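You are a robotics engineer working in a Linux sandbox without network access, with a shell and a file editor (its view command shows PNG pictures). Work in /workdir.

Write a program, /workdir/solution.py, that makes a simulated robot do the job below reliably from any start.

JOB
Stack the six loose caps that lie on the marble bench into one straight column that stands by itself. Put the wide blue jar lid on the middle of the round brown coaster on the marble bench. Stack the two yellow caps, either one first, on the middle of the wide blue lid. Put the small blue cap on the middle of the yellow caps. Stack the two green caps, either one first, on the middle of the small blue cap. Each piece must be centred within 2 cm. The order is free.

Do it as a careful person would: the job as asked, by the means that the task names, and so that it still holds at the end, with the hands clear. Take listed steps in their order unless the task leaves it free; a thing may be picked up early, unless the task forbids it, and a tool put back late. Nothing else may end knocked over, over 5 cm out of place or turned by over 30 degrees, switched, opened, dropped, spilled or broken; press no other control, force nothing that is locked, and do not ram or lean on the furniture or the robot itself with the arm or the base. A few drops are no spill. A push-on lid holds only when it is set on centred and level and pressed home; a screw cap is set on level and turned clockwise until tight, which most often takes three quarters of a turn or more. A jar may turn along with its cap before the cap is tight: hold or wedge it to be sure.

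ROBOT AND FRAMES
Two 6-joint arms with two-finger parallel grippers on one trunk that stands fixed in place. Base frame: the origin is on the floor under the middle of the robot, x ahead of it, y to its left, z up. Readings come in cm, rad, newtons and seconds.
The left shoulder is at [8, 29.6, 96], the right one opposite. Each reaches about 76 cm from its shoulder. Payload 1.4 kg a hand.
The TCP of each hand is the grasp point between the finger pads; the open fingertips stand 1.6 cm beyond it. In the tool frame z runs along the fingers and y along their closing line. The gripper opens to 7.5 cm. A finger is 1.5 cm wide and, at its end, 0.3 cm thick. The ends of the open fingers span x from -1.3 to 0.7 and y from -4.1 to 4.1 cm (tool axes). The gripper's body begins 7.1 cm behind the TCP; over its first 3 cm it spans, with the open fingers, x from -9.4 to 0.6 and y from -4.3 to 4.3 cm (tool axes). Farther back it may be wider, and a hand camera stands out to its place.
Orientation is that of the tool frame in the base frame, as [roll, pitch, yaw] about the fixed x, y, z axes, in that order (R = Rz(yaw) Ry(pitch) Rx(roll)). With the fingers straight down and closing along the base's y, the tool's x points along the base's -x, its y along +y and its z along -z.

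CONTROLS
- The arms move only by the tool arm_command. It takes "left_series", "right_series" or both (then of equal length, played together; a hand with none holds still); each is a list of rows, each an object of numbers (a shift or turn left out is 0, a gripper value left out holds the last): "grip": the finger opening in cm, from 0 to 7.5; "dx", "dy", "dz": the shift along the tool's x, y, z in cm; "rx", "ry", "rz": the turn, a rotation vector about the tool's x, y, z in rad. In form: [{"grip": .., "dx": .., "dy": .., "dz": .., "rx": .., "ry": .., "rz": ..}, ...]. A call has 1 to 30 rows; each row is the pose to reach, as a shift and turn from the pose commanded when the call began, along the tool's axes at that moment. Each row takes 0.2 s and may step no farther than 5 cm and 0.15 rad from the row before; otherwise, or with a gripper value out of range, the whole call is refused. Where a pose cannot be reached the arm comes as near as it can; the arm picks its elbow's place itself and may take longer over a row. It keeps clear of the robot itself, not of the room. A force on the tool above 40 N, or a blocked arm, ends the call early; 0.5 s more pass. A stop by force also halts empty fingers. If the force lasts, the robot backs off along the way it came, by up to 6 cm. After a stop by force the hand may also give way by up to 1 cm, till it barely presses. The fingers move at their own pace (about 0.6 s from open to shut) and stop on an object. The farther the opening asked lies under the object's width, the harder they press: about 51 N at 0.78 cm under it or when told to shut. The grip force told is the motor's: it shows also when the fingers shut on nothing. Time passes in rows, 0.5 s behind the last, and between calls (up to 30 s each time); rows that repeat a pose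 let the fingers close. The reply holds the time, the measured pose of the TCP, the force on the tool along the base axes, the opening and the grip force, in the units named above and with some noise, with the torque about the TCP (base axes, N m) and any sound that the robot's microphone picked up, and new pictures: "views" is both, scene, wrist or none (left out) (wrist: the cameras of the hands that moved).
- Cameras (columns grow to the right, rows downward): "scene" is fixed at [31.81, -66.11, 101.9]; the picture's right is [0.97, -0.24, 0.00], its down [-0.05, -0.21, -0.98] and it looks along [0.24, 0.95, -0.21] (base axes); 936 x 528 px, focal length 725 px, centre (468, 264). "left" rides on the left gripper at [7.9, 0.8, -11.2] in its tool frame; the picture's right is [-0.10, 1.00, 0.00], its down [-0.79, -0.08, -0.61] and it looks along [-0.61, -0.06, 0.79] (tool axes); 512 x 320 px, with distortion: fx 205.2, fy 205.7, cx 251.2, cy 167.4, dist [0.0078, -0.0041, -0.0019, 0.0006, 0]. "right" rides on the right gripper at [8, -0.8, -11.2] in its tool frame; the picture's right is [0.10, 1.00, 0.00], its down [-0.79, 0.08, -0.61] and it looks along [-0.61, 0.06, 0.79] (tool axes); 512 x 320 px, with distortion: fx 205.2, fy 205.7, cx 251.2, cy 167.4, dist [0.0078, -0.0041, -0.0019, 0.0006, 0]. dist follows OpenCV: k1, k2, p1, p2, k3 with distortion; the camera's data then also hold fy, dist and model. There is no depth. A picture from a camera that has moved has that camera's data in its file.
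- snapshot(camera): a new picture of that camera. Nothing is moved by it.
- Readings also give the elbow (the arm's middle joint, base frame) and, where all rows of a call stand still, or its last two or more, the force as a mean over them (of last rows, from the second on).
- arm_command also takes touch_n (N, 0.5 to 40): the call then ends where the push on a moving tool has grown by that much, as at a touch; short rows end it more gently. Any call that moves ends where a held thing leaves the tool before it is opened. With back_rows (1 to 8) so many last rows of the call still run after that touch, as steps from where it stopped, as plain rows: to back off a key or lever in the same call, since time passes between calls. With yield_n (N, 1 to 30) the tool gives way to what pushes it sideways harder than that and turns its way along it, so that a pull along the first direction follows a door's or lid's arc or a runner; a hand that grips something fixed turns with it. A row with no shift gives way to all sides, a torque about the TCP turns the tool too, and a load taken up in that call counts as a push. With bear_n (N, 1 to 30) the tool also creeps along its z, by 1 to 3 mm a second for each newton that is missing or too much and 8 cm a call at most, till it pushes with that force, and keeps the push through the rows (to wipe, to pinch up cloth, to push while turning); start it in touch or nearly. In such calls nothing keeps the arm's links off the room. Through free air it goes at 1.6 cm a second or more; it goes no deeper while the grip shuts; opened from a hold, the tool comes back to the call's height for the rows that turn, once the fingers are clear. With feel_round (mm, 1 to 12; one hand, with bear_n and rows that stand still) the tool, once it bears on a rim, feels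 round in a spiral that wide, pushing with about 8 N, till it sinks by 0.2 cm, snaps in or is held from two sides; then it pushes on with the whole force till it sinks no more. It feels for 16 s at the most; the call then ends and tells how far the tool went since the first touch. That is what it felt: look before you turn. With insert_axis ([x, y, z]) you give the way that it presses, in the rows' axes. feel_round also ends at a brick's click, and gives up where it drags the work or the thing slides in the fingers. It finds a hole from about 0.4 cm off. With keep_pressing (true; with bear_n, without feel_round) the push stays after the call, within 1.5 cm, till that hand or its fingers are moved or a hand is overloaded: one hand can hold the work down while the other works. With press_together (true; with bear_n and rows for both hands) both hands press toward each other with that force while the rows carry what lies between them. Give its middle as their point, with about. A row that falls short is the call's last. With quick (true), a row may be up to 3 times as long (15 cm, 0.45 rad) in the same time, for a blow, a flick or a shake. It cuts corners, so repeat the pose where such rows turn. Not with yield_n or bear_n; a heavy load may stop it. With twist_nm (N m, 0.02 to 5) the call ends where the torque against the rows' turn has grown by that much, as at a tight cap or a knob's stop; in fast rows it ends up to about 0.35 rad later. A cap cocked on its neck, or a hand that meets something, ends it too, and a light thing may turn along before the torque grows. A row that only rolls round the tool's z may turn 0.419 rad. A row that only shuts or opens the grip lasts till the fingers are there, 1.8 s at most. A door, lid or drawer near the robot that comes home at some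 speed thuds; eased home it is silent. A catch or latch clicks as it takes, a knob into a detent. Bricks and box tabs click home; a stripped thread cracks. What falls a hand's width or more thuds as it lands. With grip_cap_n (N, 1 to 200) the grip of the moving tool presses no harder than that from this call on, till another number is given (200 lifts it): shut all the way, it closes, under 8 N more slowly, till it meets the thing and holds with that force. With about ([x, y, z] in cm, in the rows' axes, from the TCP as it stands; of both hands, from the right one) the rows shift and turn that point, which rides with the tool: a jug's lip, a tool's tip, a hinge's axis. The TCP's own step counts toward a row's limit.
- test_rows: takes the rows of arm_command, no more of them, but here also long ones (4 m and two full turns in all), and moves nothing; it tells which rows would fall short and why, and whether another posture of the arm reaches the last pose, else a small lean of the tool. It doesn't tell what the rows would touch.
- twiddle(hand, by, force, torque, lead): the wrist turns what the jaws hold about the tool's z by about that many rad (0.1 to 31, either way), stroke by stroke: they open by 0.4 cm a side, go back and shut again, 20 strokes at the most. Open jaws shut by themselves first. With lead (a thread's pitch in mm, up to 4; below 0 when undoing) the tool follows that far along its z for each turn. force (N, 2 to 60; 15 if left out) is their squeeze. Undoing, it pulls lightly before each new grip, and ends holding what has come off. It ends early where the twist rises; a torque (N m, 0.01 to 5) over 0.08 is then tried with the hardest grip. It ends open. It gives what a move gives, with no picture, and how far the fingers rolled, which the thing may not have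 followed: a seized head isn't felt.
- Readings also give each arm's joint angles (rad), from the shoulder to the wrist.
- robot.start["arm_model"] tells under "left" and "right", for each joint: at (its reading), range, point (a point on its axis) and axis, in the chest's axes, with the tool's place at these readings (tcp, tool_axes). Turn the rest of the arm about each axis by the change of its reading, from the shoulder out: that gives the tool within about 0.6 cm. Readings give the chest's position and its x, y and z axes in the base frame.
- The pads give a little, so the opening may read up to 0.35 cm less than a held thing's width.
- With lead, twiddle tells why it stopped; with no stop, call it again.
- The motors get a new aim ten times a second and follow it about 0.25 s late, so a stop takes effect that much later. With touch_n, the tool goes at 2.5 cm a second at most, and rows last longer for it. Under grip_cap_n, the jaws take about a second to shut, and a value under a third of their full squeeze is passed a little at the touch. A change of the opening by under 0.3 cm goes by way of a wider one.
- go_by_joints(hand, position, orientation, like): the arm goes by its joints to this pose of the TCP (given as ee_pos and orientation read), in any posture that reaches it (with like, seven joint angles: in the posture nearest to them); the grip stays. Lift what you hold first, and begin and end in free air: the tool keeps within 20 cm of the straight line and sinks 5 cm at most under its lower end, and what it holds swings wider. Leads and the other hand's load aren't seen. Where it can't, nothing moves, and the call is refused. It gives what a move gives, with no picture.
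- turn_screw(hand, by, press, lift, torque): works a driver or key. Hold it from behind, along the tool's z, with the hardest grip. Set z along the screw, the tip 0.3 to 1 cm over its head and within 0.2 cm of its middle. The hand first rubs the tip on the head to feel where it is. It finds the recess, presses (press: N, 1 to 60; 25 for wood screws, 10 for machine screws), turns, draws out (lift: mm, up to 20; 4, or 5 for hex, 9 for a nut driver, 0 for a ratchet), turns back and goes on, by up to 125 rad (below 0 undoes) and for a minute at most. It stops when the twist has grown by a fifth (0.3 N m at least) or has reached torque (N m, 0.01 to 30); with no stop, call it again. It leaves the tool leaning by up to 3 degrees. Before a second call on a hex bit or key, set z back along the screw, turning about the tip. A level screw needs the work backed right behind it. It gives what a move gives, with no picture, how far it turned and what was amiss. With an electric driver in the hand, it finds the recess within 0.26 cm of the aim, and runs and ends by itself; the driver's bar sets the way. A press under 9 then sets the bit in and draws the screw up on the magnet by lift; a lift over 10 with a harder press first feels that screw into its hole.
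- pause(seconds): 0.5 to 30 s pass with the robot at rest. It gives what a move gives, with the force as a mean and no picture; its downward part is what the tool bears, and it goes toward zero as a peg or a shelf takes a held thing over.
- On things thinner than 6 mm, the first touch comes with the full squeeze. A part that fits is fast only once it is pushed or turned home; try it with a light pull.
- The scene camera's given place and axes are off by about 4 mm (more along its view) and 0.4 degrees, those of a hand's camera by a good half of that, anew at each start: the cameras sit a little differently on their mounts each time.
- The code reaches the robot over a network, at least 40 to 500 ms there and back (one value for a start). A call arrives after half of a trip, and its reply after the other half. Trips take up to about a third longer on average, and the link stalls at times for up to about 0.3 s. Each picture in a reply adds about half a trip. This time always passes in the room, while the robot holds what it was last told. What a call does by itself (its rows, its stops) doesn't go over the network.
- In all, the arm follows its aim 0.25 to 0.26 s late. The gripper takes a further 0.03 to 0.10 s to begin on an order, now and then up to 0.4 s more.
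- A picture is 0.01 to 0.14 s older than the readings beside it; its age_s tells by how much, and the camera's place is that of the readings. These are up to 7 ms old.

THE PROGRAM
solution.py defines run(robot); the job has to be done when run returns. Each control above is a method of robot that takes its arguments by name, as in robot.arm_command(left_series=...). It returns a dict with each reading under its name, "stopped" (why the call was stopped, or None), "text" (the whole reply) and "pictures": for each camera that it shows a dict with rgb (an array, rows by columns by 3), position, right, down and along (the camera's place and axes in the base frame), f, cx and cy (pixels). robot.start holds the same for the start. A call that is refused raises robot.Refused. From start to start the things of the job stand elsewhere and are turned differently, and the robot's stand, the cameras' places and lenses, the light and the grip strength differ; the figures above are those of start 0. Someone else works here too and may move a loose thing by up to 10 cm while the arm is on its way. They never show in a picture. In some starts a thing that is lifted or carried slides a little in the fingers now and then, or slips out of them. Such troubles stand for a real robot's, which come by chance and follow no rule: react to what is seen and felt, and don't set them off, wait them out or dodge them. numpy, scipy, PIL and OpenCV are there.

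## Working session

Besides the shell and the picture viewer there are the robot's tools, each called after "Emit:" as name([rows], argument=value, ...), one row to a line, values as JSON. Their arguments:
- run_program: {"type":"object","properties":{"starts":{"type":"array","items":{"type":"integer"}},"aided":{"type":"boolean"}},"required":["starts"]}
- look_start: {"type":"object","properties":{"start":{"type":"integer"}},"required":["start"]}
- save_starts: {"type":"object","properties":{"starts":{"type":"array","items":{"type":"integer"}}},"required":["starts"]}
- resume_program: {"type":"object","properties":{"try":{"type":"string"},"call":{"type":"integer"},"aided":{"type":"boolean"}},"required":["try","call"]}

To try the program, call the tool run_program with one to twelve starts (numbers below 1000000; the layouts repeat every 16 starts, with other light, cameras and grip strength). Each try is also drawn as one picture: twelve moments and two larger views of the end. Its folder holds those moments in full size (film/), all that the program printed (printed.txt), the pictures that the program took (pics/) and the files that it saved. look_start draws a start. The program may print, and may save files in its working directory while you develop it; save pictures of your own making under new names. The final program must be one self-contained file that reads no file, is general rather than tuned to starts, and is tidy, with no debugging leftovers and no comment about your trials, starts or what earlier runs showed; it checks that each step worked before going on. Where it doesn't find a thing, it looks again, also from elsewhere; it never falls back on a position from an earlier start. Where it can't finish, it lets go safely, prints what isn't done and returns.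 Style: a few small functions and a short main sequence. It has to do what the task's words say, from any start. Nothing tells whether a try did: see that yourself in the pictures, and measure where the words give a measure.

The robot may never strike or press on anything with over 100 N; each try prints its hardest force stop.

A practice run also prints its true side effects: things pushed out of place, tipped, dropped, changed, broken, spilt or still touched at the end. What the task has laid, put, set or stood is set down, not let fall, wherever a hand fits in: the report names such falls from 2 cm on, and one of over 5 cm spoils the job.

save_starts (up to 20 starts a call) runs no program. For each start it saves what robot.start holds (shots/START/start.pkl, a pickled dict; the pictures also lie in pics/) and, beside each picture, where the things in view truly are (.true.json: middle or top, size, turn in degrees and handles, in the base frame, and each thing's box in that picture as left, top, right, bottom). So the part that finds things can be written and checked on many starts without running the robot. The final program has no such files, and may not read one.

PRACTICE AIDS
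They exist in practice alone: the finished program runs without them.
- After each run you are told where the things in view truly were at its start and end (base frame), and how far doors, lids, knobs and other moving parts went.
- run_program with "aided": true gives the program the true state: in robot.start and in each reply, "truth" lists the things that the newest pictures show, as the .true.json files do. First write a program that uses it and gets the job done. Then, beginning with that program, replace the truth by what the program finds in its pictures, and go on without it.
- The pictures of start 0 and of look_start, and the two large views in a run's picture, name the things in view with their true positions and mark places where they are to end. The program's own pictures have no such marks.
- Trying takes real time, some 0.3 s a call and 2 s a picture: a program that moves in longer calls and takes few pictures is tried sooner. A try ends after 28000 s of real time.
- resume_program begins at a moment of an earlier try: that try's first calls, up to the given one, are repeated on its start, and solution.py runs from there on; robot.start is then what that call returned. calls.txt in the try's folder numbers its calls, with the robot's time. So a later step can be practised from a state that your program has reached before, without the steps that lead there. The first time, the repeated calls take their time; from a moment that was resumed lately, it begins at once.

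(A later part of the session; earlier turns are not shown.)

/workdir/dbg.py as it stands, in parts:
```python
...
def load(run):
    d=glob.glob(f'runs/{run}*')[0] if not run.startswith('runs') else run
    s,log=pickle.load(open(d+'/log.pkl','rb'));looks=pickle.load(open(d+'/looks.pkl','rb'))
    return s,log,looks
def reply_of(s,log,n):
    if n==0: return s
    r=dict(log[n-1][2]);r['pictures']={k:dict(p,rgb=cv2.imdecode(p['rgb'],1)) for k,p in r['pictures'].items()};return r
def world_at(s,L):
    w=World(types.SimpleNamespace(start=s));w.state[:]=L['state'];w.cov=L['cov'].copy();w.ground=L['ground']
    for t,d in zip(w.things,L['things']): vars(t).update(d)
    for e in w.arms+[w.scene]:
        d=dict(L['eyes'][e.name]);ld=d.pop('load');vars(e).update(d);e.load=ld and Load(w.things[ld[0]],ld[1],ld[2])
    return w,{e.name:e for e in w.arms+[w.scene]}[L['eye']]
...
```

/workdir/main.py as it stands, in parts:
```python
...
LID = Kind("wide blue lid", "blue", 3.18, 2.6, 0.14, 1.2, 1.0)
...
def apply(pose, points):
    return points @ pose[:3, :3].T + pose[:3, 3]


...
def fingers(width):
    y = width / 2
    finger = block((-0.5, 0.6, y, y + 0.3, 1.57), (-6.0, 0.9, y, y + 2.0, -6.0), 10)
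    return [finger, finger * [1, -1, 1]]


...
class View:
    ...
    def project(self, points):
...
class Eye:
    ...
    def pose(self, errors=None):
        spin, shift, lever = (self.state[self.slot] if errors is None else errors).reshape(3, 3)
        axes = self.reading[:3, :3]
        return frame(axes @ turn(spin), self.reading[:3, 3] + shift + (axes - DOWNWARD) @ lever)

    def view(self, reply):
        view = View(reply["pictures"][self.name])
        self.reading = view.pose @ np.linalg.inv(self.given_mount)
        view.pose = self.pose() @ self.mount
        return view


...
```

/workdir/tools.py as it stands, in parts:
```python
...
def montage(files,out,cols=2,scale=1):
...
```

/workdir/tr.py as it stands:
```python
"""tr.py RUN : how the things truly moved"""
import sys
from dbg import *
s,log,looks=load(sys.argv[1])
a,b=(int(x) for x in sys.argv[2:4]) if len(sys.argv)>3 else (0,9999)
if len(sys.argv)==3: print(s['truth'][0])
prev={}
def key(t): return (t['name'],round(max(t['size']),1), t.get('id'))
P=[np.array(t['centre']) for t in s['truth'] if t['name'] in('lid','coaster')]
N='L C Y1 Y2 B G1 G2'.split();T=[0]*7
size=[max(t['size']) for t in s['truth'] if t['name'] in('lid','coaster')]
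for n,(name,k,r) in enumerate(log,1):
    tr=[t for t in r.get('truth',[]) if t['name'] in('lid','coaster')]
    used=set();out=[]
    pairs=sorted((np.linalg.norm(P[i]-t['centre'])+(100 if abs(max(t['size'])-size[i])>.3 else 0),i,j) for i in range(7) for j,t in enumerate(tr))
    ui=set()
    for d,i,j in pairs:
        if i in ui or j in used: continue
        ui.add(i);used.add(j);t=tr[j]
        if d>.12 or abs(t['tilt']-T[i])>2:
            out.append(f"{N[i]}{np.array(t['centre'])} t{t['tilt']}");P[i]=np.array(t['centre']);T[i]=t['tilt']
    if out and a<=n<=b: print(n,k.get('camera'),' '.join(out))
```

```bash
cd /workdir && ls runs/00[23]*; for r in runs/002_start0 runs/003_start*; do echo == $r; head -c 1500 $r/printed.txt; head -50 $r/calls.txt | cut -c1-150; done 2>/dev/null | head -150
```

```text
runs/002_start0:
calls.txt
film
film.png
log.pkl
pics
pnp.pkl
printed.txt
solution.py

runs/003_start11:
calls.txt
film
film.png
log.pkl
pics
pnp.pkl
printed.txt
solution.py

runs/003_start14:
calls.txt
film
film.png
log.pkl
pics
pnp.pkl
printed.txt
solution.py

runs/003_start4:
calls.txt
film
film.png
log.pkl
pics
pnp.pkl
printed.txt
solution.py
== runs/002_start0
 left t 2.0 cmd [42. 12. 90.] err [-0.13  0.21  0.14] [0.12 0.04 0.36] F [-5.3, 2.8, -0.3] q [0.461, 0.532, 0.0, 1.445, 0.991, 1.574, 0.005] w 7.51 None
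 left t 3.9 cmd [45. 12. 84.] err [-0.09 -0.09 -0.41] [ 0.47  0.56 -0.27] F [3.3, -2.0, -1.6] q [0.436, 0.504, 0.0, 1.794, 0.417, 1.574, -0.002] w 7.51 None
 left t 5.7 cmd [48. 12. 80.] err [-0.29  0.02  0.22] [ 0.1   0.16 -0.2 ] F [-3.4, 0.8, 1.2] q [0.407, 0.644, 0.0, 1.719, 0.346, 1.569, -0.002] w 7.51 None
 left t 7.8 cmd [50.  5. 82.] err [-0.05  0.25 -0.66] [0.55 0.84 0.3 ] F [3.0, -1.8, -1.8] q [0.513, 0.618, 0.0, 1.871, -0.115, 1.573, 0.0] w 7.51 None
 left t 9.8 cmd [55.  0. 82.] err [0.05 0.09 0.37] [-0.38 -0.75  0.22] F [-5.1, 3.5, 1.8] q [0.548, 0.808, 0.0, 1.497, 0.038, 1.574, 0.002] w 7.51 None
 left t 11.5 cmd [60.  0. 82.] err [-0.18 -0.12  0.41] [ 0.15  0.02 -0.15] F [-7.2, 3.4, 0.9] q [0.511, 0.916, 0.0, 1.361, -0.042, 1.573, -0.002] w 7.51 None
 left t 13.7 cmd [68.  8. 82.] err [-0.11 -0.08  0.46] [ 0.16 -0.25 -0.3 ] F [-7.0, 1.9, 1.7] q [0.342, 1.042, 0.0, 1.182, -0.08, 1.569, -0.005] w 7.51 None
 left t 16.5 cmd [50. -2. 80.] err [ 0.01  0.22 -0.87] [0.61 0.94 0.23] F [3.5, -3.7, -2.0] q [0.625, 0.759, 0.0, 1.815, -0.323, 1.569, 0.0] w 7.51 None
 left t 18.6 cmd [45.  8. 79.] err [-0.04 -0.14 -0.56] [ 0.28  0.54 -0.2 ] F [2.2, -2.1, -2.6] q [0.517, 0.55, 0.0, 2.292, -0.597, 1.571, 0.0] w 7.51 None
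 left t 20.6 cmd [42. 10. 84.] err [ 0.15 -0.29 -0.2 ] [ 0.22 -0.02 -0.12] F [3.1, -2.8, -2.2] q [0.513, 0.1 2.0 s arm_command
2 3.9 s arm_command
3 5.7 s arm_command
4 7.8 s arm_command
5 9.8 s arm_command
6 11.5 s arm_command
7 13.7 s arm_command
8 16.5 s arm_command
9 18.6 s arm_command
10 20.6 s arm_command
11 23.4 s arm_command
12 25.9 s arm_command
13 27.1 s arm_command
14 28.2 s arm_command
15 29.3 s arm_command
16 30.5 s arm_command
17 31.6 s arm_command
18 32.8 s arm_command
19 33.9 s arm_command
20 35.0 s arm_command
21 36.1 s arm_command
22 37.2 s arm_command
23 38.4 s arm_command
24 39.6 s arm_command
25 40.8 s arm_command
26 42.0 s arm_command
27 43.2 s arm_command
28 44.4 s arm_command
29 45.5 s arm_command
30 46.6 s arm_command
31 47.8 s arm_command
32 49.0 s arm_command
33 50.1 s arm_command
34 51.2 s arm_command
35 52.5 s arm_command
36 53.6 s arm_command
37 54.9 s arm_command
38 56.0 s arm_command
39 57.2 s arm_command
40 58.5 s arm_command
41 59.6 s arm_command
42 60.8 s arm_command
43 61.9 s arm_command
44 63.1 s arm_command
45 64.3 s arm_command
46 65.4 s arm_command
47 66.5 s arm_command
48 67.7 s arm_command
49 71.2 s arm_command
50 73.6 s arm_command
== runs/003_start11
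unreach
unreach
l  [34.  5. 94.] 15 err mm [-1.44  0.03 -2.13] lag [  2. -14.   1.  -4.  -3.  -5.] mv [ 297. -154.   70. -166.   -9. -431.] 
l  [36.  3. 84.] 25 err mm [-1.02  0.33 -2.19] lag [ 0. 10.  3. -4.  2. -2.] mv [   5.   81.  337. -591.    5.   -3.] 
l  [34. -1. 83.] 50 err mm [ 1.12  1.44 -0.16] lag [ 5. 12.  3. -4.  0. -2.] mv [  98. -100.  443. -784.    0.    0.] 
l  [40. -8. 86.] 45 err mm [-1.12 -0.42 -1.1 ] lag [  4.  13. -19.  21.  -0.  -0.] mv [   8.  220. -559.  422.   -7.    8.] 
l  [46. -5. 92.] 35 err mm [-1.62  0.87  2.41] lag [ -5.  18. -16.   9.   5.  -0.] mv [-122.  114. -544.  613.    2.  -10.] 
l  [52. -2. 83.] 50 err mm [ 0.44  0.2  -1.56] lag [ -4.  12.  12. -13.  -4.  -1.] mv [-112.   87.  393. -740.    4.    8.] 
l step [52.04 -2.05 83.22] 50 err mm [-2.96 -1.72 -3.89] lag [ -2. -18.   4.   5.  -5.  -5.] mv [ 6. -4. 10. -9. -2. -1.] 
l step [52.08 -2.23 83.35] 50 err mm [0.43 0.67 1.36] lag [ -3. -16. -11.   4.  -7.  -7.] mv [ -4.  -5. -21.  25.   2.   0.] 
l step [52.54 -1.9  83.1 ] 50 err mm [ 1.3  -2.15  0.98] lag [ -5.  11. -11.   2.  -5.  -4.] mv [ -7.  16.  -7. -21.  -4.  -5.] 
l step [52.54 -1.9  81.1 ] 50 err mm [0.31 1.23 1.39] lag [-4. 17.  2. -3.  1.  1.] mv [ -3.  36.  21. -49.   4.   3.] 
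l step [52.09 -2.12 81.12] 50 err mm [ 1.43 -0.    1.01] lag [  3. -18.  14. -13.  -2.  -1.] mv [ 7. -1.  0.  5. -4.  2.] 
l step [51.28 -2.2  80.68] 50 err mm [ 0.41  0.97 -0.22] lag [  5. -17.  10.  -8.   2.  -1.] mv [ 10. -11.  52. -45.   2.  -41 3.2 s arm_command
2 5.5 s arm_command
3 7.8 s arm_command
4 9.8 s arm_command
5 11.9 s arm_command
6 14.2 s arm_command
7 15.4 s arm_command
8 16.6 s arm_command
9 17.9 s arm_command
10 19.4 s arm_command
11 20.7 s arm_command
12 21.9 s arm_command
13 23.1 s arm_command
14 24.7 s arm_command
15 25.9 s arm_command
16 27.2 s arm_command
17 28.4 s arm_command
18 29.8 s arm_command
19 31.0 s arm_command
20 32.2 s arm_command
21 36.7 s arm_command
22 39.3 s arm_command
23 41.6 s arm_command
24 43.9 s arm_command
25 46.2 s arm_command
26 48.3 s arm_command
27 51.2 s arm_command
== runs/003_start14
unreach
unreach
l  [44.  5. 94.] 15 err mm [-1.1   0.38 -1.17] lag [ 2.  7. -3. -1.  3. -2.] mv [1077.  571. -732.  -96.   -8.  489.] 
l  [46.  3. 84.] 25 err mm [-1.48 -0.04 -1.3 ] lag [  3.  10.   8. -10.  -0.   2.] mv [  10.    3.  428. -611.   -7.    6.] 
l  [44. -1. 83.] 50 err mm [-0.14 -0.29  0.44] lag [  3. -13.   6.  -4.   7.  -2.] mv [  91. -164.  548. -829.    3.   -6.] 
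l  [50. -8. 86.] 45 err mm [-2.47  0.33  0.46] lag [  1.  17. -16.   8.  -3.   0.] mv [  30.  260. -658.  492.    2.    6.] 
unreach
l  [62. -2. 83.] 50 err mm [1.18 0.84 0.15] lag [ -2.  15. -10.   5.   3.  -0.] mv [-197.  274. -330.  -34.    2.   -1.] 
l step [62.04 -2.05 83.22] 50 err mm [-1.21  0.06 -1.03] lag [  1. -15.  -8.   0.  -3.  -1.] mv [ 3. -2. -5. 14. -2. -5.] 
l step [62.08 -2.23 83.35] 50 err mm [ 0.19 -0.72  2.08] lag [  1.  17. -10.   6.  -3.   2.] mv [  2.   0. -11.   0.   0.   3.] 
l step [62.54 -1.9  83.1 ] 50 err mm [-1.6  -1.16 -2.21] lag [-5. 13. -6. -1.  1.  1.] mv [ -7.  23. -24.  12.  -4.   0.] 
l step [62.54 -1.9  81.1 ] 50 err mm [-0.51  0.95  0.38] lag [-5. 18.  1. -6.  2. -1.] mv [ -2.  23.  31. -60.   7.   2.] 
l step [62.09 -2.12 81.12] 50 err mm [ 0.2   1.17 -2.16] lag [  4. -18.   6.  -8.   3.   1.] mv [  4.  -5.  18. -10.  -7.  -5.] 
l step [61.28 -2.2  80.68] 50 err mm [-0.27  0.1  -1.04] lag [  4. -19.   3.  -4.   3.   2.] mv [ 10. -27.  70. -47.   4.   3.] 
l step [61.02 -2.39 80.57] 50 err mm [ 1.03 -0.12  1.07] lag [  4. -20.  10.  -8.   1.   3.] mv [ 4. -3.1 6.1 s arm_command
2 8.6 s arm_command
3 11.0 s arm_command
4 13.3 s arm_command
5 16.1 s arm_command
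6 17.5 s arm_command
7 18.9 s arm_command
8 20.2 s arm_command
9 21.8 s arm_command
10 23.2 s arm_command
11 24.6 s arm_command
12 25.9 s arm_command
13 27.5 s arm_command
14 28.9 s arm_command
15 30.2 s arm_command
16 31.6 s arm_command
17 33.1 s arm_command
18 34.4 s arm_command
19 35.8 s arm_command
20 40.8 s arm_command
21 43.9 s arm_command
22 46.4 s arm_command
23 48.9 s arm_command
24 51.1 s arm_command
25 53.4 s arm_command
26 57.1 s arm_command
== runs/003_start4
unreach
unreach
l  [39. 10. 94.] 15 err mm [ 1.21  1.36 -0.79] lag [  8.  10.  -8. -10.   3.   5.] mv [1117.  290.  -78. -463.   -7.  581.] 
l  [41.  8. 84.] 25 err mm [-1.07 -1.42 -2.02] lag [ 5.  6. 11. -8. -3. -5.] mv [  23.   70.  352. -595.   -4.    5.] 
l  [39.  4. 83.] 50 err mm [-1.13  2.17 -4.13] lag [  5.   1.   9. -11.  -0.  -3.] mv [ 103. -119.  485. -794.    7.   -7.] 
l  [45. -3. 86.] 45 err mm [-0.59 -2.3   1.8 ] lag [ 2.  9. -1.  1. -0. -4.] mv [  38.  209. -572.  438.   -9.    2.] 
l  [51.  0. 92.] 35 err mm [-1.06 -0.28 -0.24] lag [ -4.  14. -14.  11.   6.   3.] mv [-117.  152. -578.  599.    0.    2.] 
```

```bash
cd /workdir && python - <<'E'
import pickle,glob,numpy as np
np.set_printoptions(precision=1,suppress=True,linewidth=200)
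for d in sorted(glob.glob('runs/00[123]*')):
    try: L=pickle.load(open(d+'/log.pkl','rb'))
    except Exception as e: print(d,e);continue
    s,log=L if isinstance(L,tuple) else (None,L)
    prev=None
    for n,x in enumerate(log):
        r=x[-1] if isinstance(x,tuple) else x
        c=[t['centre'] for t in r.get('truth',[]) if t['name']=='coaster']
        if c:
            if prev is not None and np.linalg.norm(np.subtract(c[0],prev))>.5: print(d,n,r['time_s'],prev,c[0],r['left_ee_pos'],r['right_ee_pos'])
            prev=c[0]
E
```

```text
(no output)
```

```bash
cd /workdir && ls runs/001* -d; python - <<'E'
import pickle,glob,numpy as np
np.set_printoptions(precision=1,suppress=True,linewidth=200)
for d in sorted(glob.glob('runs/00[1-9]*')):
    try: L=pickle.load(open(d+'/log.pkl','rb'))
    except Exception as e: print(d,e);continue
    s,log=L if isinstance(L,tuple) else (None,L)
    prev=None;cnt=0
    for n,x in enumerate(log):
        r=next((y for y in x if isinstance(y,dict) and 'time_s' in y),None) if isinstance(x,(tuple,list)) else x
        if r is None: continue
        c=[t['centre'] for t in r.get('truth',[]) if t['name']=='coaster']
        if c:
            cnt+=1
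            if prev is not None and np.linalg.norm(np.subtract(c[0],prev))>.5: print(d,n,r['time_s'],prev,c[0],r['left_ee_pos'],r['right_ee_pos'])
            prev=c[0]
    print(d,len(log),cnt,prev)
E
```

```text
runs/002_start0 61 0 None
runs/003_start11 27 0 None
runs/003_start14 26 0 None
runs/003_start4 27 0 None
runs/004_start8 [Errno 2] No such file or directory: 'runs/004_start8/log.pkl'
runs/005_start8 276 173 [52.9, -3.3, 72.3]
runs/006_start8 76 76 [52.8, -3.3, 72.3]
runs/007_start8 47 47 [52.8, -3.3, 72.3]
runs/008_start8 126 166.9 [52.8, -3.3, 72.3] [54.1, -3.1, 72.3] [55.68, 0.08, 79.47] [32.82, -36.23, 101.33]
runs/008_start8 127 167.7 [54.1, -3.1, 72.3] [61.8, -1.8, 72.3] [55.64, 0.26, 78.86] [32.82, -36.23, 101.33]
runs/008_start8 164 164 [61.8, -1.8, 72.3]
runs/009_start0 201 119 [73.2, 6.7, 72.3]
runs/009_start8 174 103 [52.8, -3.3, 72.3]ls: cannot access 'runs/001*': No such file or directory
```

```bash
cd /workdir && cat main.py dev.py > solution.py
```

```text
(no output)
```

Emit:
run_program(starts=[48,18,19,21,26,27,29,31,44,39], aided=true)

```text
start 48: the program ran to its end; ended at 1126 s after 752 calls; force stops 0; side effects: milk/cap on the floor; milk/cap was dropped, not set down; picture: runs/013_start48/film.png
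truly, at the start (base frame, cm): lid middle [53.0, 20.0, 73.3], turned -90.0 degrees; coaster middle [73.2, 6.7, 72.3], turned 91.0 degrees; lid middle [65.0, 20.0, 72.6], turned -90.0 degrees; lid middle [50.0, 9.0, 72.6], turned -90.0 degrees; lid middle [65.0, -10.0, 72.6], turned -90.0 degrees; lid middle [50.0, -2.0, 72.5], turned -90.0 degrees; lid middle [55.0, -10.0, 72.5], turned -90.0 degrees
truly, at the end (base frame, cm): lid middle [72.7, 6.9, 73.9], turned -97.0 degrees; coaster middle [73.2, 6.7, 72.3], turned 91.0 degrees; lid middle [72.5, 6.9, 75.8], turned -100.0 degrees; lid middle [72.6, 6.9, 77.1], turned -84.0 degrees; lid middle [66.1, 8.3, 73.7], turned -130.0 degrees; lid middle [65.0, 8.1, 72.5], turned -110.0 degrees
truly, parts that move: top chest drawer slides from 0 (shut) to 343 (open) mm: 0 at the start, 0 to 0 on the way, 0 at the end; middle chest drawer slides from 0 (shut) to 343 (open) mm: 0 at the start, 0 to 0 on the way, 0 at the end; left low cupboard door turns from 0 (shut) to 108 (open) degrees: 0 at the start, 0 to 0 on the way, 0 at the end
the small blue cap is not where it was; looking again
the small blue cap is not seen in front of the fingers; looking again
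the small blue cap is not seen in front of the fingers; looking again
the small blue cap is not seen in front of the fingers; looking again
the small blue cap is not seen in front of the fingers; looking again
the small blue cap is not seen in front of the fingers; looking again
the small blue cap is not seen in front of the fingers; looking again
the small blue cap is not seen in front of the fingers; looking again
the small blue cap is not seen in front of the fingers; looking again
the small blue cap is not seen in front of the fingers; looking again
the small blue cap is not seen in front of the fingers; looking again
the small blue cap is not seen in front of the fingers; looking again
the small blue cap is not seen in front of the fingers; looking again
Not stacked: small blue cap, green cap, green cap

start 18: the program ran to its end; ended at 188 s after 183 calls; force stops 0; side effects: none; picture: runs/013_start18/film.png
truly, at the start (base frame, cm): lid middle [48.0, 20.0, 73.3], turned -90.0 degrees; coaster middle [65.7, 4.3, 72.3], turned 162.0 degrees; lid middle [60.0, 20.0, 72.6], turned -90.0 degrees; lid middle [45.0, 9.0, 72.6], turned -90.0 degrees; lid middle [60.0, -10.0, 72.6], turned -90.0 degrees; lid middle [45.0, -2.0, 72.5], turned -90.0 degrees; lid middle [50.0, -10.0, 72.5], turned -90.0 degrees; top chest drawer middle [57.0, 34.8, 53.8], slid to 0.0 (shut 0.0, open 34.3)
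truly, at the end (base frame, cm): lid middle [66.0, 4.1, 73.9], turned -100.0 degrees; coaster middle [65.7, 4.3, 72.3], turned 162.0 degrees; lid middle [66.2, 4.2, 75.8], turned -103.0 degrees; lid middle [66.3, 4.2, 77.1], turned -84.0 degrees; lid middle [66.1, 4.2, 78.4], turned -77.0 degrees; lid middle [66.4, 4.3, 80.7], turned -74.0 degrees; lid middle [66.4, 4.3, 79.6], turned -71.0 degrees
truly, parts that move: top chest drawer slides from 0 (shut) to 343 (open) mm: 0 at the start, 0 to 0 on the way, 0 at the end; middle chest drawer slides from 0 (shut) to 343 (open) mm: 0 at the start, 0 to 0 on the way, 0 at the end; left low cupboard door turns from 0 (shut) to 108 (open) degrees: 0 at the start, 0 to 0 on the way, 0 at the end
The six caps stand in one column on the coaster.

start 19: the program ran to its end; ended at 207 s after 233 calls; force stops 0; side effects: none; picture: runs/013_start19/film.png
truly, at the start (base frame, cm): lid middle [48.0, 15.0, 73.3], turned -90.0 degrees; coaster middle [60.4, -2.9, 72.3], turned -153.0 degrees; lid middle [60.0, 15.0, 72.6], turned -90.0 degrees; lid middle [45.0, 4.0, 72.6], turned -90.0 degrees; lid middle [60.0, -15.0, 72.6], turned -90.0 degrees; lid middle [45.0, -7.0, 72.5], turned -90.0 degrees; lid middle [50.0, -15.0, 72.5], turned -90.0 degrees
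truly, at the end (base frame, cm): lid middle [60.7, -2.8, 73.9], turned -110.0 degrees; coaster middle [60.4, -2.9, 72.3], turned -153.0 degrees; lid middle [61.0, -3.0, 77.1], turned -105.0 degrees; lid middle [61.0, -2.8, 75.8], turned -105.0 degrees; lid middle [60.9, -2.9, 78.4], turned -79.0 degrees; lid middle [61.1, -2.8, 80.7], turned -94.0 degrees; lid middle [61.0, -2.7, 79.6], turned -82.0 degrees
truly, parts that move: top chest drawer slides from 0 (shut) to 343 (open) mm: 0 at the start, 0 to 0 on the way, 0 at the end
the left hand does not line up; looking again
The six caps stand in one column on the coaster.

start 21: the program ran to its end; ended at 249 s after 206 calls; force stops 0; side effects: none; picture: runs/013_start21/film.png
truly, at the start (base frame, cm): lid middle [48.0, 15.0, 73.3], turned -90.0 degrees; coaster middle [65.6, -1.1, 72.3], turned -116.0 degrees; lid middle [60.0, 15.0, 72.6], turned -90.0 degrees; lid middle [45.0, 4.0, 72.6], turned -90.0 degrees; lid middle [60.0, -15.0, 72.6], turned -90.0 degrees; lid middle [45.0, -7.0, 72.5], turned -90.0 degrees; lid middle [50.0, -15.0, 72.5], turned -90.0 degrees
truly, at the end (base frame, cm): lid middle [65.7, -1.1, 73.9], turned -107.0 degrees; coaster middle [65.6, -1.1, 72.3], turned -116.0 degrees; lid middle [65.6, -1.0, 75.8], turned -102.0 degrees; lid middle [65.4, -1.2, 77.1], turned -106.0 degrees; lid middle [65.2, -1.2, 78.4], turned -79.0 degrees; lid middle [65.4, -1.2, 80.7], turned -95.0 degrees; lid middle [65.3, -1.2, 79.6], turned -83.0 degrees
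truly, parts that move: top chest drawer slides from 0 (shut) to 343 (open) mm: 0 at the start, 0 to 0 on the way, 0 at the end
The six caps stand in one column on the coaster.

start 26: the program ran to its end; ended at 205 s after 191 calls; force stops 0; side effects: none; picture: runs/013_start26/film.png
truly, at the start (base frame, cm): lid middle [48.0, 10.0, 73.3], turned -90.0 degrees; coaster middle [60.9, -5.4, 72.3], turned 80.0 degrees; lid middle [60.0, 10.0, 72.6], turned -90.0 degrees; lid middle [45.0, -1.0, 72.6], turned -90.0 degrees; lid middle [60.0, -20.0, 72.6], turned -90.0 degrees; lid middle [45.0, -12.0, 72.5], turned -90.0 degrees; lid middle [50.0, -20.0, 72.5], turned -90.0 degrees
truly, at the end (base frame, cm): lid middle [60.9, -5.3, 73.9], turned -109.0 degrees; coaster middle [60.9, -5.4, 72.3], turned 80.0 degrees; lid middle [61.1, -5.4, 75.8], turned -103.0 degrees; lid middle [61.2, -5.3, 77.1], turned -102.0 degrees; lid middle [61.0, -5.4, 78.4], turned -76.0 degrees; lid middle [61.1, -5.3, 79.6], turned -91.0 degrees; lid middle [61.0, -5.4, 80.7], turned -79.0 degrees
truly, parts that move: top chest drawer slides from 0 (shut) to 343 (open) mm: 0 at the start, 0 to 0 on the way, 0 at the end
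The six caps stand in one column on the coaster.

start 27: the program ran to its end; ended at 183 s after 183 calls; force stops 0; side effects: none; picture: runs/013_start27/film.png
truly, at the start (base frame, cm): lid middle [43.0, 10.0, 73.3], turned -90.0 degrees; coaster middle [53.1, -3.4, 72.3], turned 125.0 degrees; lid middle [55.0, 10.0, 72.6], turned -90.0 degrees; lid middle [40.0, -1.0, 72.6], turned -90.0 degrees; lid middle [55.0, -20.0, 72.6], turned -90.0 degrees; lid middle [40.0, -12.0, 72.5], turned -90.0 degrees; lid middle [45.0, -20.0, 72.5], turned -90.0 degrees
truly, at the end (base frame, cm): lid middle [53.1, -3.4, 73.9], turned -108.0 degrees; coaster middle [53.1, -3.4, 72.3], turned 125.0 degrees; lid middle [53.5, -3.5, 77.1], turned -103.0 degrees; lid middle [53.4, -3.2, 75.8], turned -101.0 degrees; lid middle [53.3, -3.3, 78.4], turned -72.0 degrees; lid middle [53.3, -3.2, 79.6], turned -88.0 degrees; lid middle [53.4, -3.1, 80.7], turned -75.0 degrees
truly, parts that move: top chest drawer slides from 0 (shut) to 343 (open) mm: 0 at the start, 0 to 0 on the way, 0 at the end
The six caps stand in one column on the coaster.

start 29: the program ran to its end; ended at 297 s after 215 calls; force stops 0; side effects: none; picture: runs/013_start29/film.png
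truly, at the start (base frame, cm): lid middle [48.0, 20.0, 73.3], turned -90.0 degrees; coaster middle [60.6, 0.3, 72.3], turned -173.0 degrees; lid middle [60.0, 20.0, 72.6], turned -90.0 degrees; lid middle [45.0, 9.0, 72.6], turned -90.0 degrees; lid middle [60.0, -10.0, 72.6], turned -90.0 degrees; lid middle [45.0, -2.0, 72.5], turned -90.0 degrees; lid middle [50.0, -10.0, 72.5], turned -90.0 degrees; top chest drawer middle [57.0, 34.8, 53.8], slid to 0.0 (shut 0.0, open 34.3)
truly, at the end (base frame, cm): lid middle [60.6, 0.3, 73.9], turned -105.0 degrees; coaster middle [60.6, 0.3, 72.3], turned -173.0 degrees; lid middle [60.9, 0.0, 77.1], turned -107.0 degrees; lid middle [60.8, 0.2, 75.8], turned -91.0 degrees; lid middle [60.9, 0.0, 78.4], turned -82.0 degrees; lid middle [61.3, 0.0, 80.7], turned -79.0 degrees; lid middle [61.2, 0.0, 79.6], turned -76.0 degrees
truly, parts that move: top chest drawer slides from 0 (shut) to 343 (open) mm: 0 at the start, 0 to 0 on the way, 0 at the end; middle chest drawer slides from 0 (shut) to 343 (open) mm: 0 at the start, 0 to 0 on the way, 0 at the end; left low cupboard door turns from 0 (shut) to 108 (open) degrees: 0 at the start, 0 to 0 on the way, 0 at the end
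The six caps stand in one column on the coaster.

start 31: the program ran to its end; ended at 259 s after 216 calls; force stops 0; side effects: none; picture: runs/013_start31/film.png
truly, at the start (base frame, cm): lid middle [43.0, 15.0, 73.3], turned -90.0 degrees; coaster middle [53.8, -2.0, 72.3], turned 103.0 degrees; lid middle [55.0, 15.0, 72.6], turned -90.0 degrees; lid middle [40.0, 4.0, 72.6], turned -90.0 degrees; lid middle [55.0, -15.0, 72.6], turned -90.0 degrees; lid middle [40.0, -7.0, 72.5], turned -90.0 degrees; lid middle [45.0, -15.0, 72.5], turned -90.0 degrees; top chest drawer middle [52.0, 29.8, 53.8], slid to 0.0 (shut 0.0, open 34.3)
truly, at the end (base frame, cm): lid middle [53.9, -2.0, 73.9], turned -102.0 degrees; coaster middle [53.8, -2.0, 72.3], turned 103.0 degrees; lid middle [54.0, -2.1, 77.1], turned -107.0 degrees; lid middle [53.8, -2.1, 75.8], turned -104.0 degrees; lid middle [54.0, -2.0, 78.4], turned -77.0 degrees; lid middle [53.9, -2.0, 79.6], turned -94.0 degrees; lid middle [54.1, -1.9, 80.7], turned -81.0 degrees
truly, parts that move: top chest drawer slides from 0 (shut) to 343 (open) mm: 0 at the start, 0 to 0 on the way, 0 at the end; middle chest drawer slides from 0 (shut) to 343 (open) mm: 0 at the start, 0 to 0 on the way, 0 at the end
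The six caps stand in one column on the coaster.

start 44: the program ran to its end; ended at 278 s after 231 calls; force stops 0; side effects: none; picture: runs/013_start44/film.png
truly, at the start (base frame, cm): lid middle [48.0, 20.0, 73.3], turned -90.0 degrees; coaster middle [70.4, 4.7, 72.3], turned -34.0 degrees; lid middle [60.0, 20.0, 72.6], turned -90.0 degrees; lid middle [45.0, 9.0, 72.6], turned -90.0 degrees; lid middle [60.0, -10.0, 72.6], turned -90.0 degrees; lid middle [45.0, -2.0, 72.5], turned -90.0 degrees; lid middle [50.0, -10.0, 72.5], turned -90.0 degrees
truly, at the end (base frame, cm): lid middle [70.2, 4.7, 73.9], turned -99.0 degrees; coaster middle [70.4, 4.7, 72.3], turned -34.0 degrees; lid middle [70.0, 4.7, 75.8], turned -101.0 degrees; lid middle [70.0, 4.8, 77.1], turned -82.0 degrees; lid middle [70.1, 4.9, 78.4], turned -75.0 degrees; lid middle [69.6, 5.1, 80.7], turned -71.0 degrees; lid middle [69.9, 5.0, 79.6], turned -69.0 degrees
truly, parts that move: middle chest drawer slides from 0 (shut) to 343 (open) mm: 0 at the start, 0 to 0 on the way, 0 at the end; left low cupboard door turns from 0 (shut) to 108 (open) degrees: 0 at the start, 0 to 0 on the way, 0 at the end
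The six caps stand in one column on the coaster.

start 39: the program ran to its end; ended at 199 s after 189 calls; force stops 0; side effects: none; picture: runs/013_start39/film.png
truly, at the start (base frame, cm): lid middle [48.0, 10.0, 73.3], turned -90.0 degrees; coaster middle [68.9, -5.7, 72.3], turned -114.0 degrees; lid middle [60.0, 10.0, 72.6], turned -90.0 degrees; lid middle [45.0, -1.0, 72.6], turned -90.0 degrees; lid middle [60.0, -20.0, 72.6], turned -90.0 degrees; lid middle [45.0, -12.0, 72.5], turned -90.0 degrees; lid middle [50.0, -20.0, 72.5], turned -90.0 degrees
truly, at the end (base frame, cm): lid middle [69.3, -5.7, 73.9], turned -112.0 degrees; coaster middle [68.9, -5.7, 72.3], turned -114.0 degrees; lid middle [69.0, -5.9, 75.8], turned -118.0 degrees; lid middle [69.1, -5.8, 77.1], turned -106.0 degrees; lid middle [69.2, -5.8, 78.4], turned -79.0 degrees; lid middle [68.9, -6.1, 80.7], turned -93.0 degrees; lid middle [68.8, -5.9, 79.6], turned -81.0 degrees
truly, parts that move: top chest drawer slides from 0 (shut) to 343 (open) mm: 0 at the start, 0 to 0 on the way, 0 at the end; left low cupboard door turns from 0 (shut) to 108 (open) degrees: 0 at the start, 0 to 0 on the way, 0 at the end
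The six caps stand in one column on the coaster.
```

```bash
cd /workdir; grep -n -m1 -B40 -A40 MISHAP runs/013_start48/trace.txt | cut -c1-170; python tr.py 013_start48 150 330
```

```text
199-  look#227 left .....GG [54.29 -9.63 73.88]   
200-    grip#228 0.0 -> 2.63
201-  look#230 left .....G^ [53.91 -9.43 75.46] load [ 0.34 -0.01  1.62] pitch 46 w 2.63 est-true [ 0.01 -0.22 -0.02] tilt 1 
202-SET #230 [72.04  7.07 79.67] tilt 55 swing 0
203-  look#233 scene CL.YBG^    
204-  look#234 left .L.YB.^ [68.94  8.1  85.14] load [ 0.26 -0.04  1.79] pitch 46 w 2.63 est-true [ 0.26 -0.07 -0.11] tilt 8 
205-    mv#235 miss [-1. -0. -0.] q3 1.07
206-  look#236 left .L.YB.^ [69.7   7.96 83.52] load [ 0.33 -0.03  1.63] pitch 46 w 2.63 est-true [ 0.07 -0.04  0.01] tilt 9 
207-    mv#237 miss [-0.  0. -0.] q3 1.00
208-  look#238 left CL.YB.^ [70.43  7.68 82.19] load [ 0.29 -0.03  1.73] pitch 46 w 2.63 est-true [ 0.2  -0.06 -0.04] tilt 9 
209-    mv#239 miss [1. 2. 1.] q3 0.96
210-  look#240 left CL.YB.^ [70.82  7.54 81.22] load [ 0.35 -0.02  1.7 ] pitch 46 w 2.63 est-true [ 0.12 -0.07 -0.05] tilt 8 
211-    grip#241 5.0 -> 5.02
212-  look#244 scene .L.YBGG    
213-  look#245 left .L.YB.G [67.66  8.78 85.47]   
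214-MAP 6 C[73.    6.76 72.29] L[72.46  7.   73.89] Y[72.29  6.95 77.17] Y[72.24  7.03 75.91] B[71.89  7.12 78.46] G[49.78 -2.11 72.58] G[71.75  7.31 79.66]
215-PICK #245 t=247.8 green cap [49.78 -2.11 72.58] left tilt 49 swing 0
216-    grip#247 5.0 -> 5.02
217-  look#248 scene CL.YBGG    
218-  look#249 left CL.YBGG [46.98 -0.14 77.11]   
219-    mv#250 miss [ 0. -1.  2.] q3 1.95
220-  look#251 left CLYYBGG [48.08 -1.03 75.82]   
221-    mv#252 miss [1. 1. 1.] q3 1.91
222-  look#253 left CL.YBGG [48.65 -1.49 74.62]   
223-    mv#254 miss [0. 1. 1.] q3 1.89
224-  look#255 left CL.YBGG [49.09 -1.69 73.72]   
225-    grip#256 0.0 -> 2.63
226-  look#258 left CL.YB^G [48.92 -1.56 75.66] load [0.43 0.   1.38] pitch 49 w 2.63 est-true [-0.17 -0.2   0.12] tilt 1 
227-SET #258 [71.9   7.21 80.79] tilt 55 swing 0
228-  look#260 scene CL.YB^G    
229-  look#261 left .L.YB^G [69.29  8.26 86.03] load [ 0.48 -0.01  1.28] pitch 49 w 2.63 est-true [-0.08  0.    0.1 ] tilt 6 
230-    mv#262 miss [-0.  2. -1.] q3 1.04
231-  look#263 left .L.YB^G [70.05  7.94 84.4 ] load [ 0.41 -0.01  1.44] pitch 49 w 2.63 est-true [ 0.03 -0.09  0.04] tilt 6 
232-    mv#264 miss [ 1. -1.  1.] q3 1.00
233-  look#265 left .L.YB^G [70.41  7.94 83.15] load [ 0.4  -0.    1.45] pitch 49 w 2.63 est-true [ 0.1  -0.08 -0.02] tilt 5 
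234-    mv#266 miss [-0. -1. -1.] q3 0.95
235-  look#267 left .L.YB^G [71.    7.68 82.39] load [ 0.38 -0.01  1.49] pitch 49 w 2.63 est-true [ 0.14 -0.05  0.02] tilt 5 
236-    grip#268 5.0 -> 5.02
237-  look#271 scene CLYYB.G    found B[65.1  10.61 72.65] found G[64.62  8.42 72.54]
238-  look#272 left .LYY.!. [67.97  8.69 86.7 ]   
239:MISHAP 272 the small blue cap is not where it was
240-RECOVER 272
241-    grip#273 5.4 -> 5.42
242-  look#276 left .LYY.!. [66.42  9.28 88.75]   
243-  look#277 scene CLYYB!G    
244-  look#279 scene CLYYB!G    
245-  look#280 left CL..B!G [46.57 10.54 91.73]   found B[65.86  8.33 73.92]
246-  look#284 scene CLYYB!G    
247-  look#285 right .LYYB!G [47.81 -2.48 92.13]   
248-  look#289 scene CLYYB!G    
249-  look#290 left CLYY.!G [45.98 20.   85.95]   
250-  look#294 scene CLYYB!G    
251-  look#295 right CLYYB!G [43.42  3.2  85.86]   
252-  look#299 scene CLYYB!G    
253-  look#300 left CLYY.!G [46.89  0.81 86.14]   
254-  look#304 scene CLYYB!G    
255-  look#305 right CLYY.!G [ 46.58 -12.31  85.91]   
256-MAP 4 C[73.02  6.74 72.29] L[72.47  6.98 73.89] Y[72.37  6.95 77.17] Y[72.25  7.02 75.91] B[65.83  8.38 73.91] G[64.73  8.18 72.67]
257-PICK #305 t=331.2 small blue cap [65.83  8.38 73.91] left tilt 55 swing -0
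258-    grip#309 5.5 -> 5.42
259-  look#310 scene CLYYB!G    
260-  look#311 left CLYY.!G [62.88  9.53 78.71]   
261-MISHAP 311 the small blue cap is not seen in front of the fingers
262-RECOVER 311
263-    grip#312 5.4 -> 5.42
264-  look#315 left CLYY.!G [61.22 10.15 80.83]   
265-  look#316 scene CLYYB!G    
266-  look#318 scene CLYYB!G    
267-  look#319 left CL..B!G [46.86 10.39 92.18]   
268-  look#323 scene CLYYB!G    
269-  look#324 right .L.YB!G [47.62 -2.49 91.93]   
270-  look#328 scene CLYYB!G    
271-  look#329 left CLYY.!G [46.22 19.88 85.9 ]   
272-  look#333 scene CLYYB!G    
273-  look#334 right CLYYB!G [43.23  3.21 85.81]   
274-  look#338 scene CLYYB!G    
275-  look#339 left CLYY.!G [46.8   1.03 86.03]   
276-  look#343 scene CLYYB!G    
277-  look#344 right CLYY.!G [ 46.45 -12.24  86.02]   
278-MAP 4 C[73.01  6.76 72.3 ] L[72.46  6.99 73.89] Y[72.36  6.97 77.16] Y[72.25  7.02 75.91] B[65.84  8.39 73.91] G[64.73  8.2  72.66]
279-PICK #344 t=400.8 small blue cap [65.84  8.39 73.91] left tilt 55 swing 0
164 None B[65.  -9.9 72.7] t0
165 None B[ 64.8 -10.   74.6] t1
167 None B[59.9 -6.9 76.1] t1
170 None B[61.  -6.4 75. ] t1
172 None B[61.7 -6.1 73.7] t0
174 None B[61.9 -6.  72.7] t1
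175 right B[62.  -6.  72.8] t0
176 None B[61.9 -5.9 72.6] t0
193 None B[61.9 -6.  72.7] t1
194 None B[61.5 -5.7 74.1] t1
196 None B[61.3 -5.5 74.1] t2
197 None B[70.   7.6 82.1] t5
200 None B[70.9  7.3 81.2] t6
202 None B[71.6  7.1 79.7] t5
204 None B[72.1  7.  78.8] t5
206 None B[71.9  7.1 79.1] t5
207 None B[70.8  7.5 80. ] t4
209 None B[72.1  7.1 80.6] t7
211 None B[72.   7.1 78.6] t5
212 left B[72.1  7.  78.6] t5
213 None B[72.1  7.  78.4] t0
228 None G2[ 54.9 -10.1  72.6] t0
229 None G2[54.6 -9.8 74.1] t1
231 None G2[54.3 -9.6 74. ] t2
232 None G2[69.9  7.7 83.9] t8
235 None G2[70.6  7.6 82.3] t9
237 None G2[71.4  7.3 81. ] t9
239 None G2[71.8  7.2 80. ] t8
241 None G2[71.8  7.2 79.6] t0
256 None G1[50.  -2.1 72.6] t0
257 None G1[49.7 -1.8 74.3] t1
259 None G1[70.1  8.  84.8] t6
262 None G1[70.9  7.7 83.2] t6
264 None G1[71.2  7.7 82. ] t5
266 None G1[71.8  7.4 81.2] t5
268 None Y2[72.6  6.9 77.1] t0 B[66.1  8.3 73.7] t180 G2[65.   8.1 72.5] t180 G1[54.2  4.8 73.4] t90
269 None G1[25.2 -0.4  5.4] t74
270 None G1[27.2  7.7  0.5] t180
```

View /workdir/runs/013_start48/film.png

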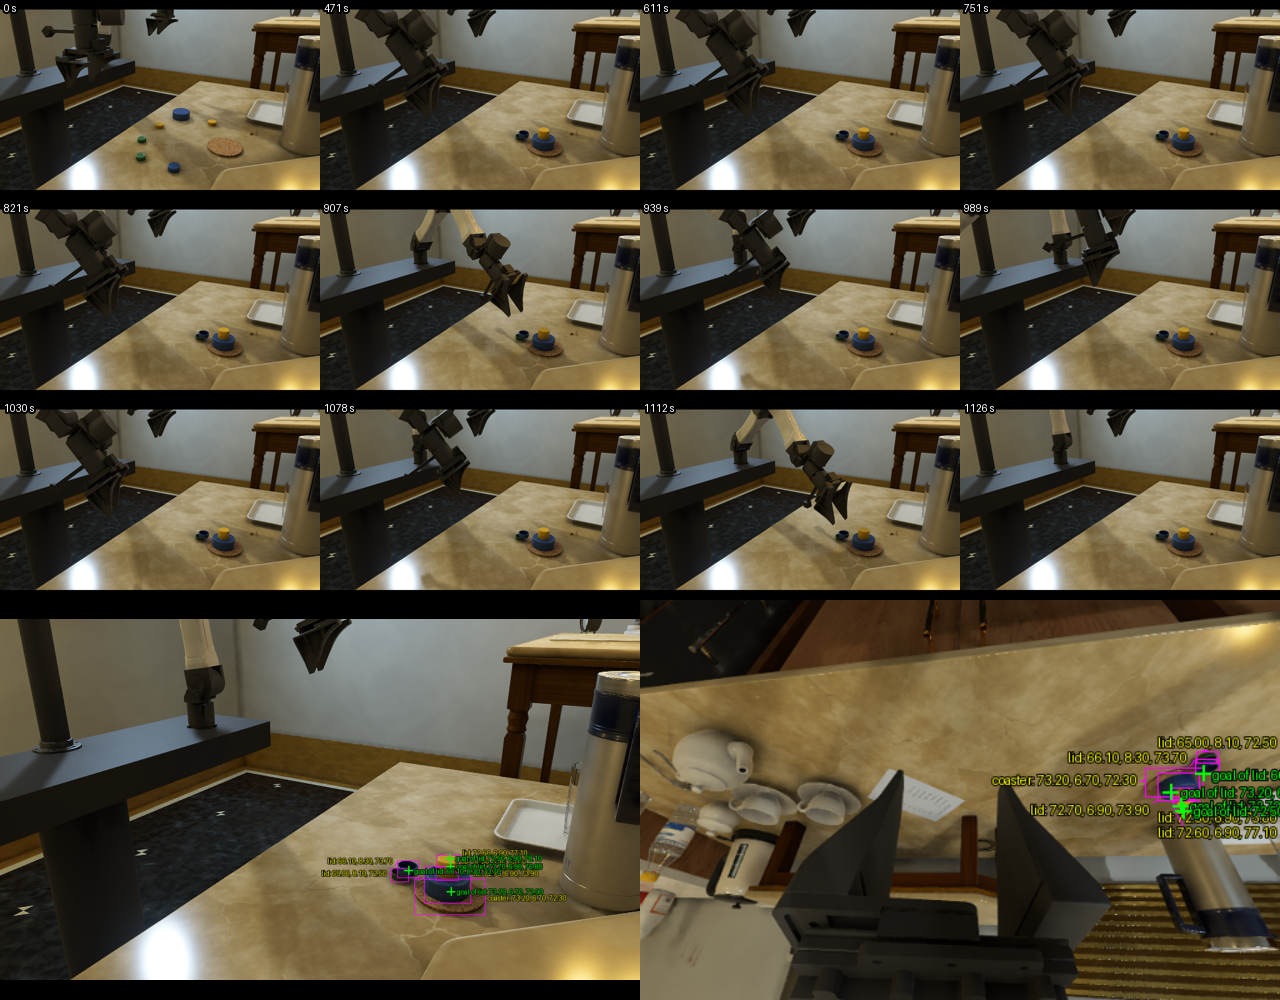

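```bash
cd /workdir && cat tools.py | head -30; cat > t25.py <<'E'
from replay import *
T=[]
for run in sys.argv[1:]:
    s,log,looks=load(run);k=0
    for L in looks:
        if L['eye']=='scene' and any(e['load'] for e in L['eyes'].values()) and L['n']<270:
            w,eye=world_at(s,L);a=next(a for a in w.arms if a.load);v=eye.view(reply_of(s,log,L['n']))
            if a.load.thing.kind is LID: continue
            k+=1
            if k not in(1,3,5): continue
            c=apply(a.pose(),a.load.centre);p=np.int32(v.project(c)[0])+[0,15]
            im=np.uint8(np.clip(v.rgb[...,::-1]*(150/max(np.median(v.rgb.max(2)),70)),0,255))
            im=cv2.resize(im[p[1]-50:p[1]+50,p[0]-50:p[0]+50],None,fx=3,fy=3,interpolation=cv2.INTER_CUBIC)
            for part in fingers(a.width):
                q=cv2.convexHull(np.float32((v.project(apply(a.pose(),part))-p+50.5)*3));cv2.polylines(im,[np.int32(q)],True,(0,0,255),1)
            cv2.putText(im,run[4:]+a.name[0],(3,14),0,.5,(255,255,255));T.append(im)
montage(T,'v/a.png',6,.85)
E
python t25.py 013_start48 013_start18 013_start19 013_start21 013_start27 013_start39 013_start31 012_start30
```

```text
import json,pickle,numpy as np,cv2,glob
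def montage(files,out,cols=2,scale=1):
    ims=[cv2.imread(f) if isinstance(f,str) else f for f in files]
    h=max(i.shape[0] for i in ims);w=max(i.shape[1] for i in ims)
    rows=(len(ims)+cols-1)//cols
    M=np.zeros((rows*h,cols*w,3),np.uint8)
    for k,i in enumerate(ims): M[k//cols*h:k//cols*h+i.shape[0],k%cols*w:k%cols*w+i.shape[1]]=i
    if scale!=1: M=cv2.resize(M,None,fx=scale,fy=scale,interpolation=cv2.INTER_AREA if scale<1 else cv2.INTER_CUBIC)
    cv2.imwrite(out,M)
```

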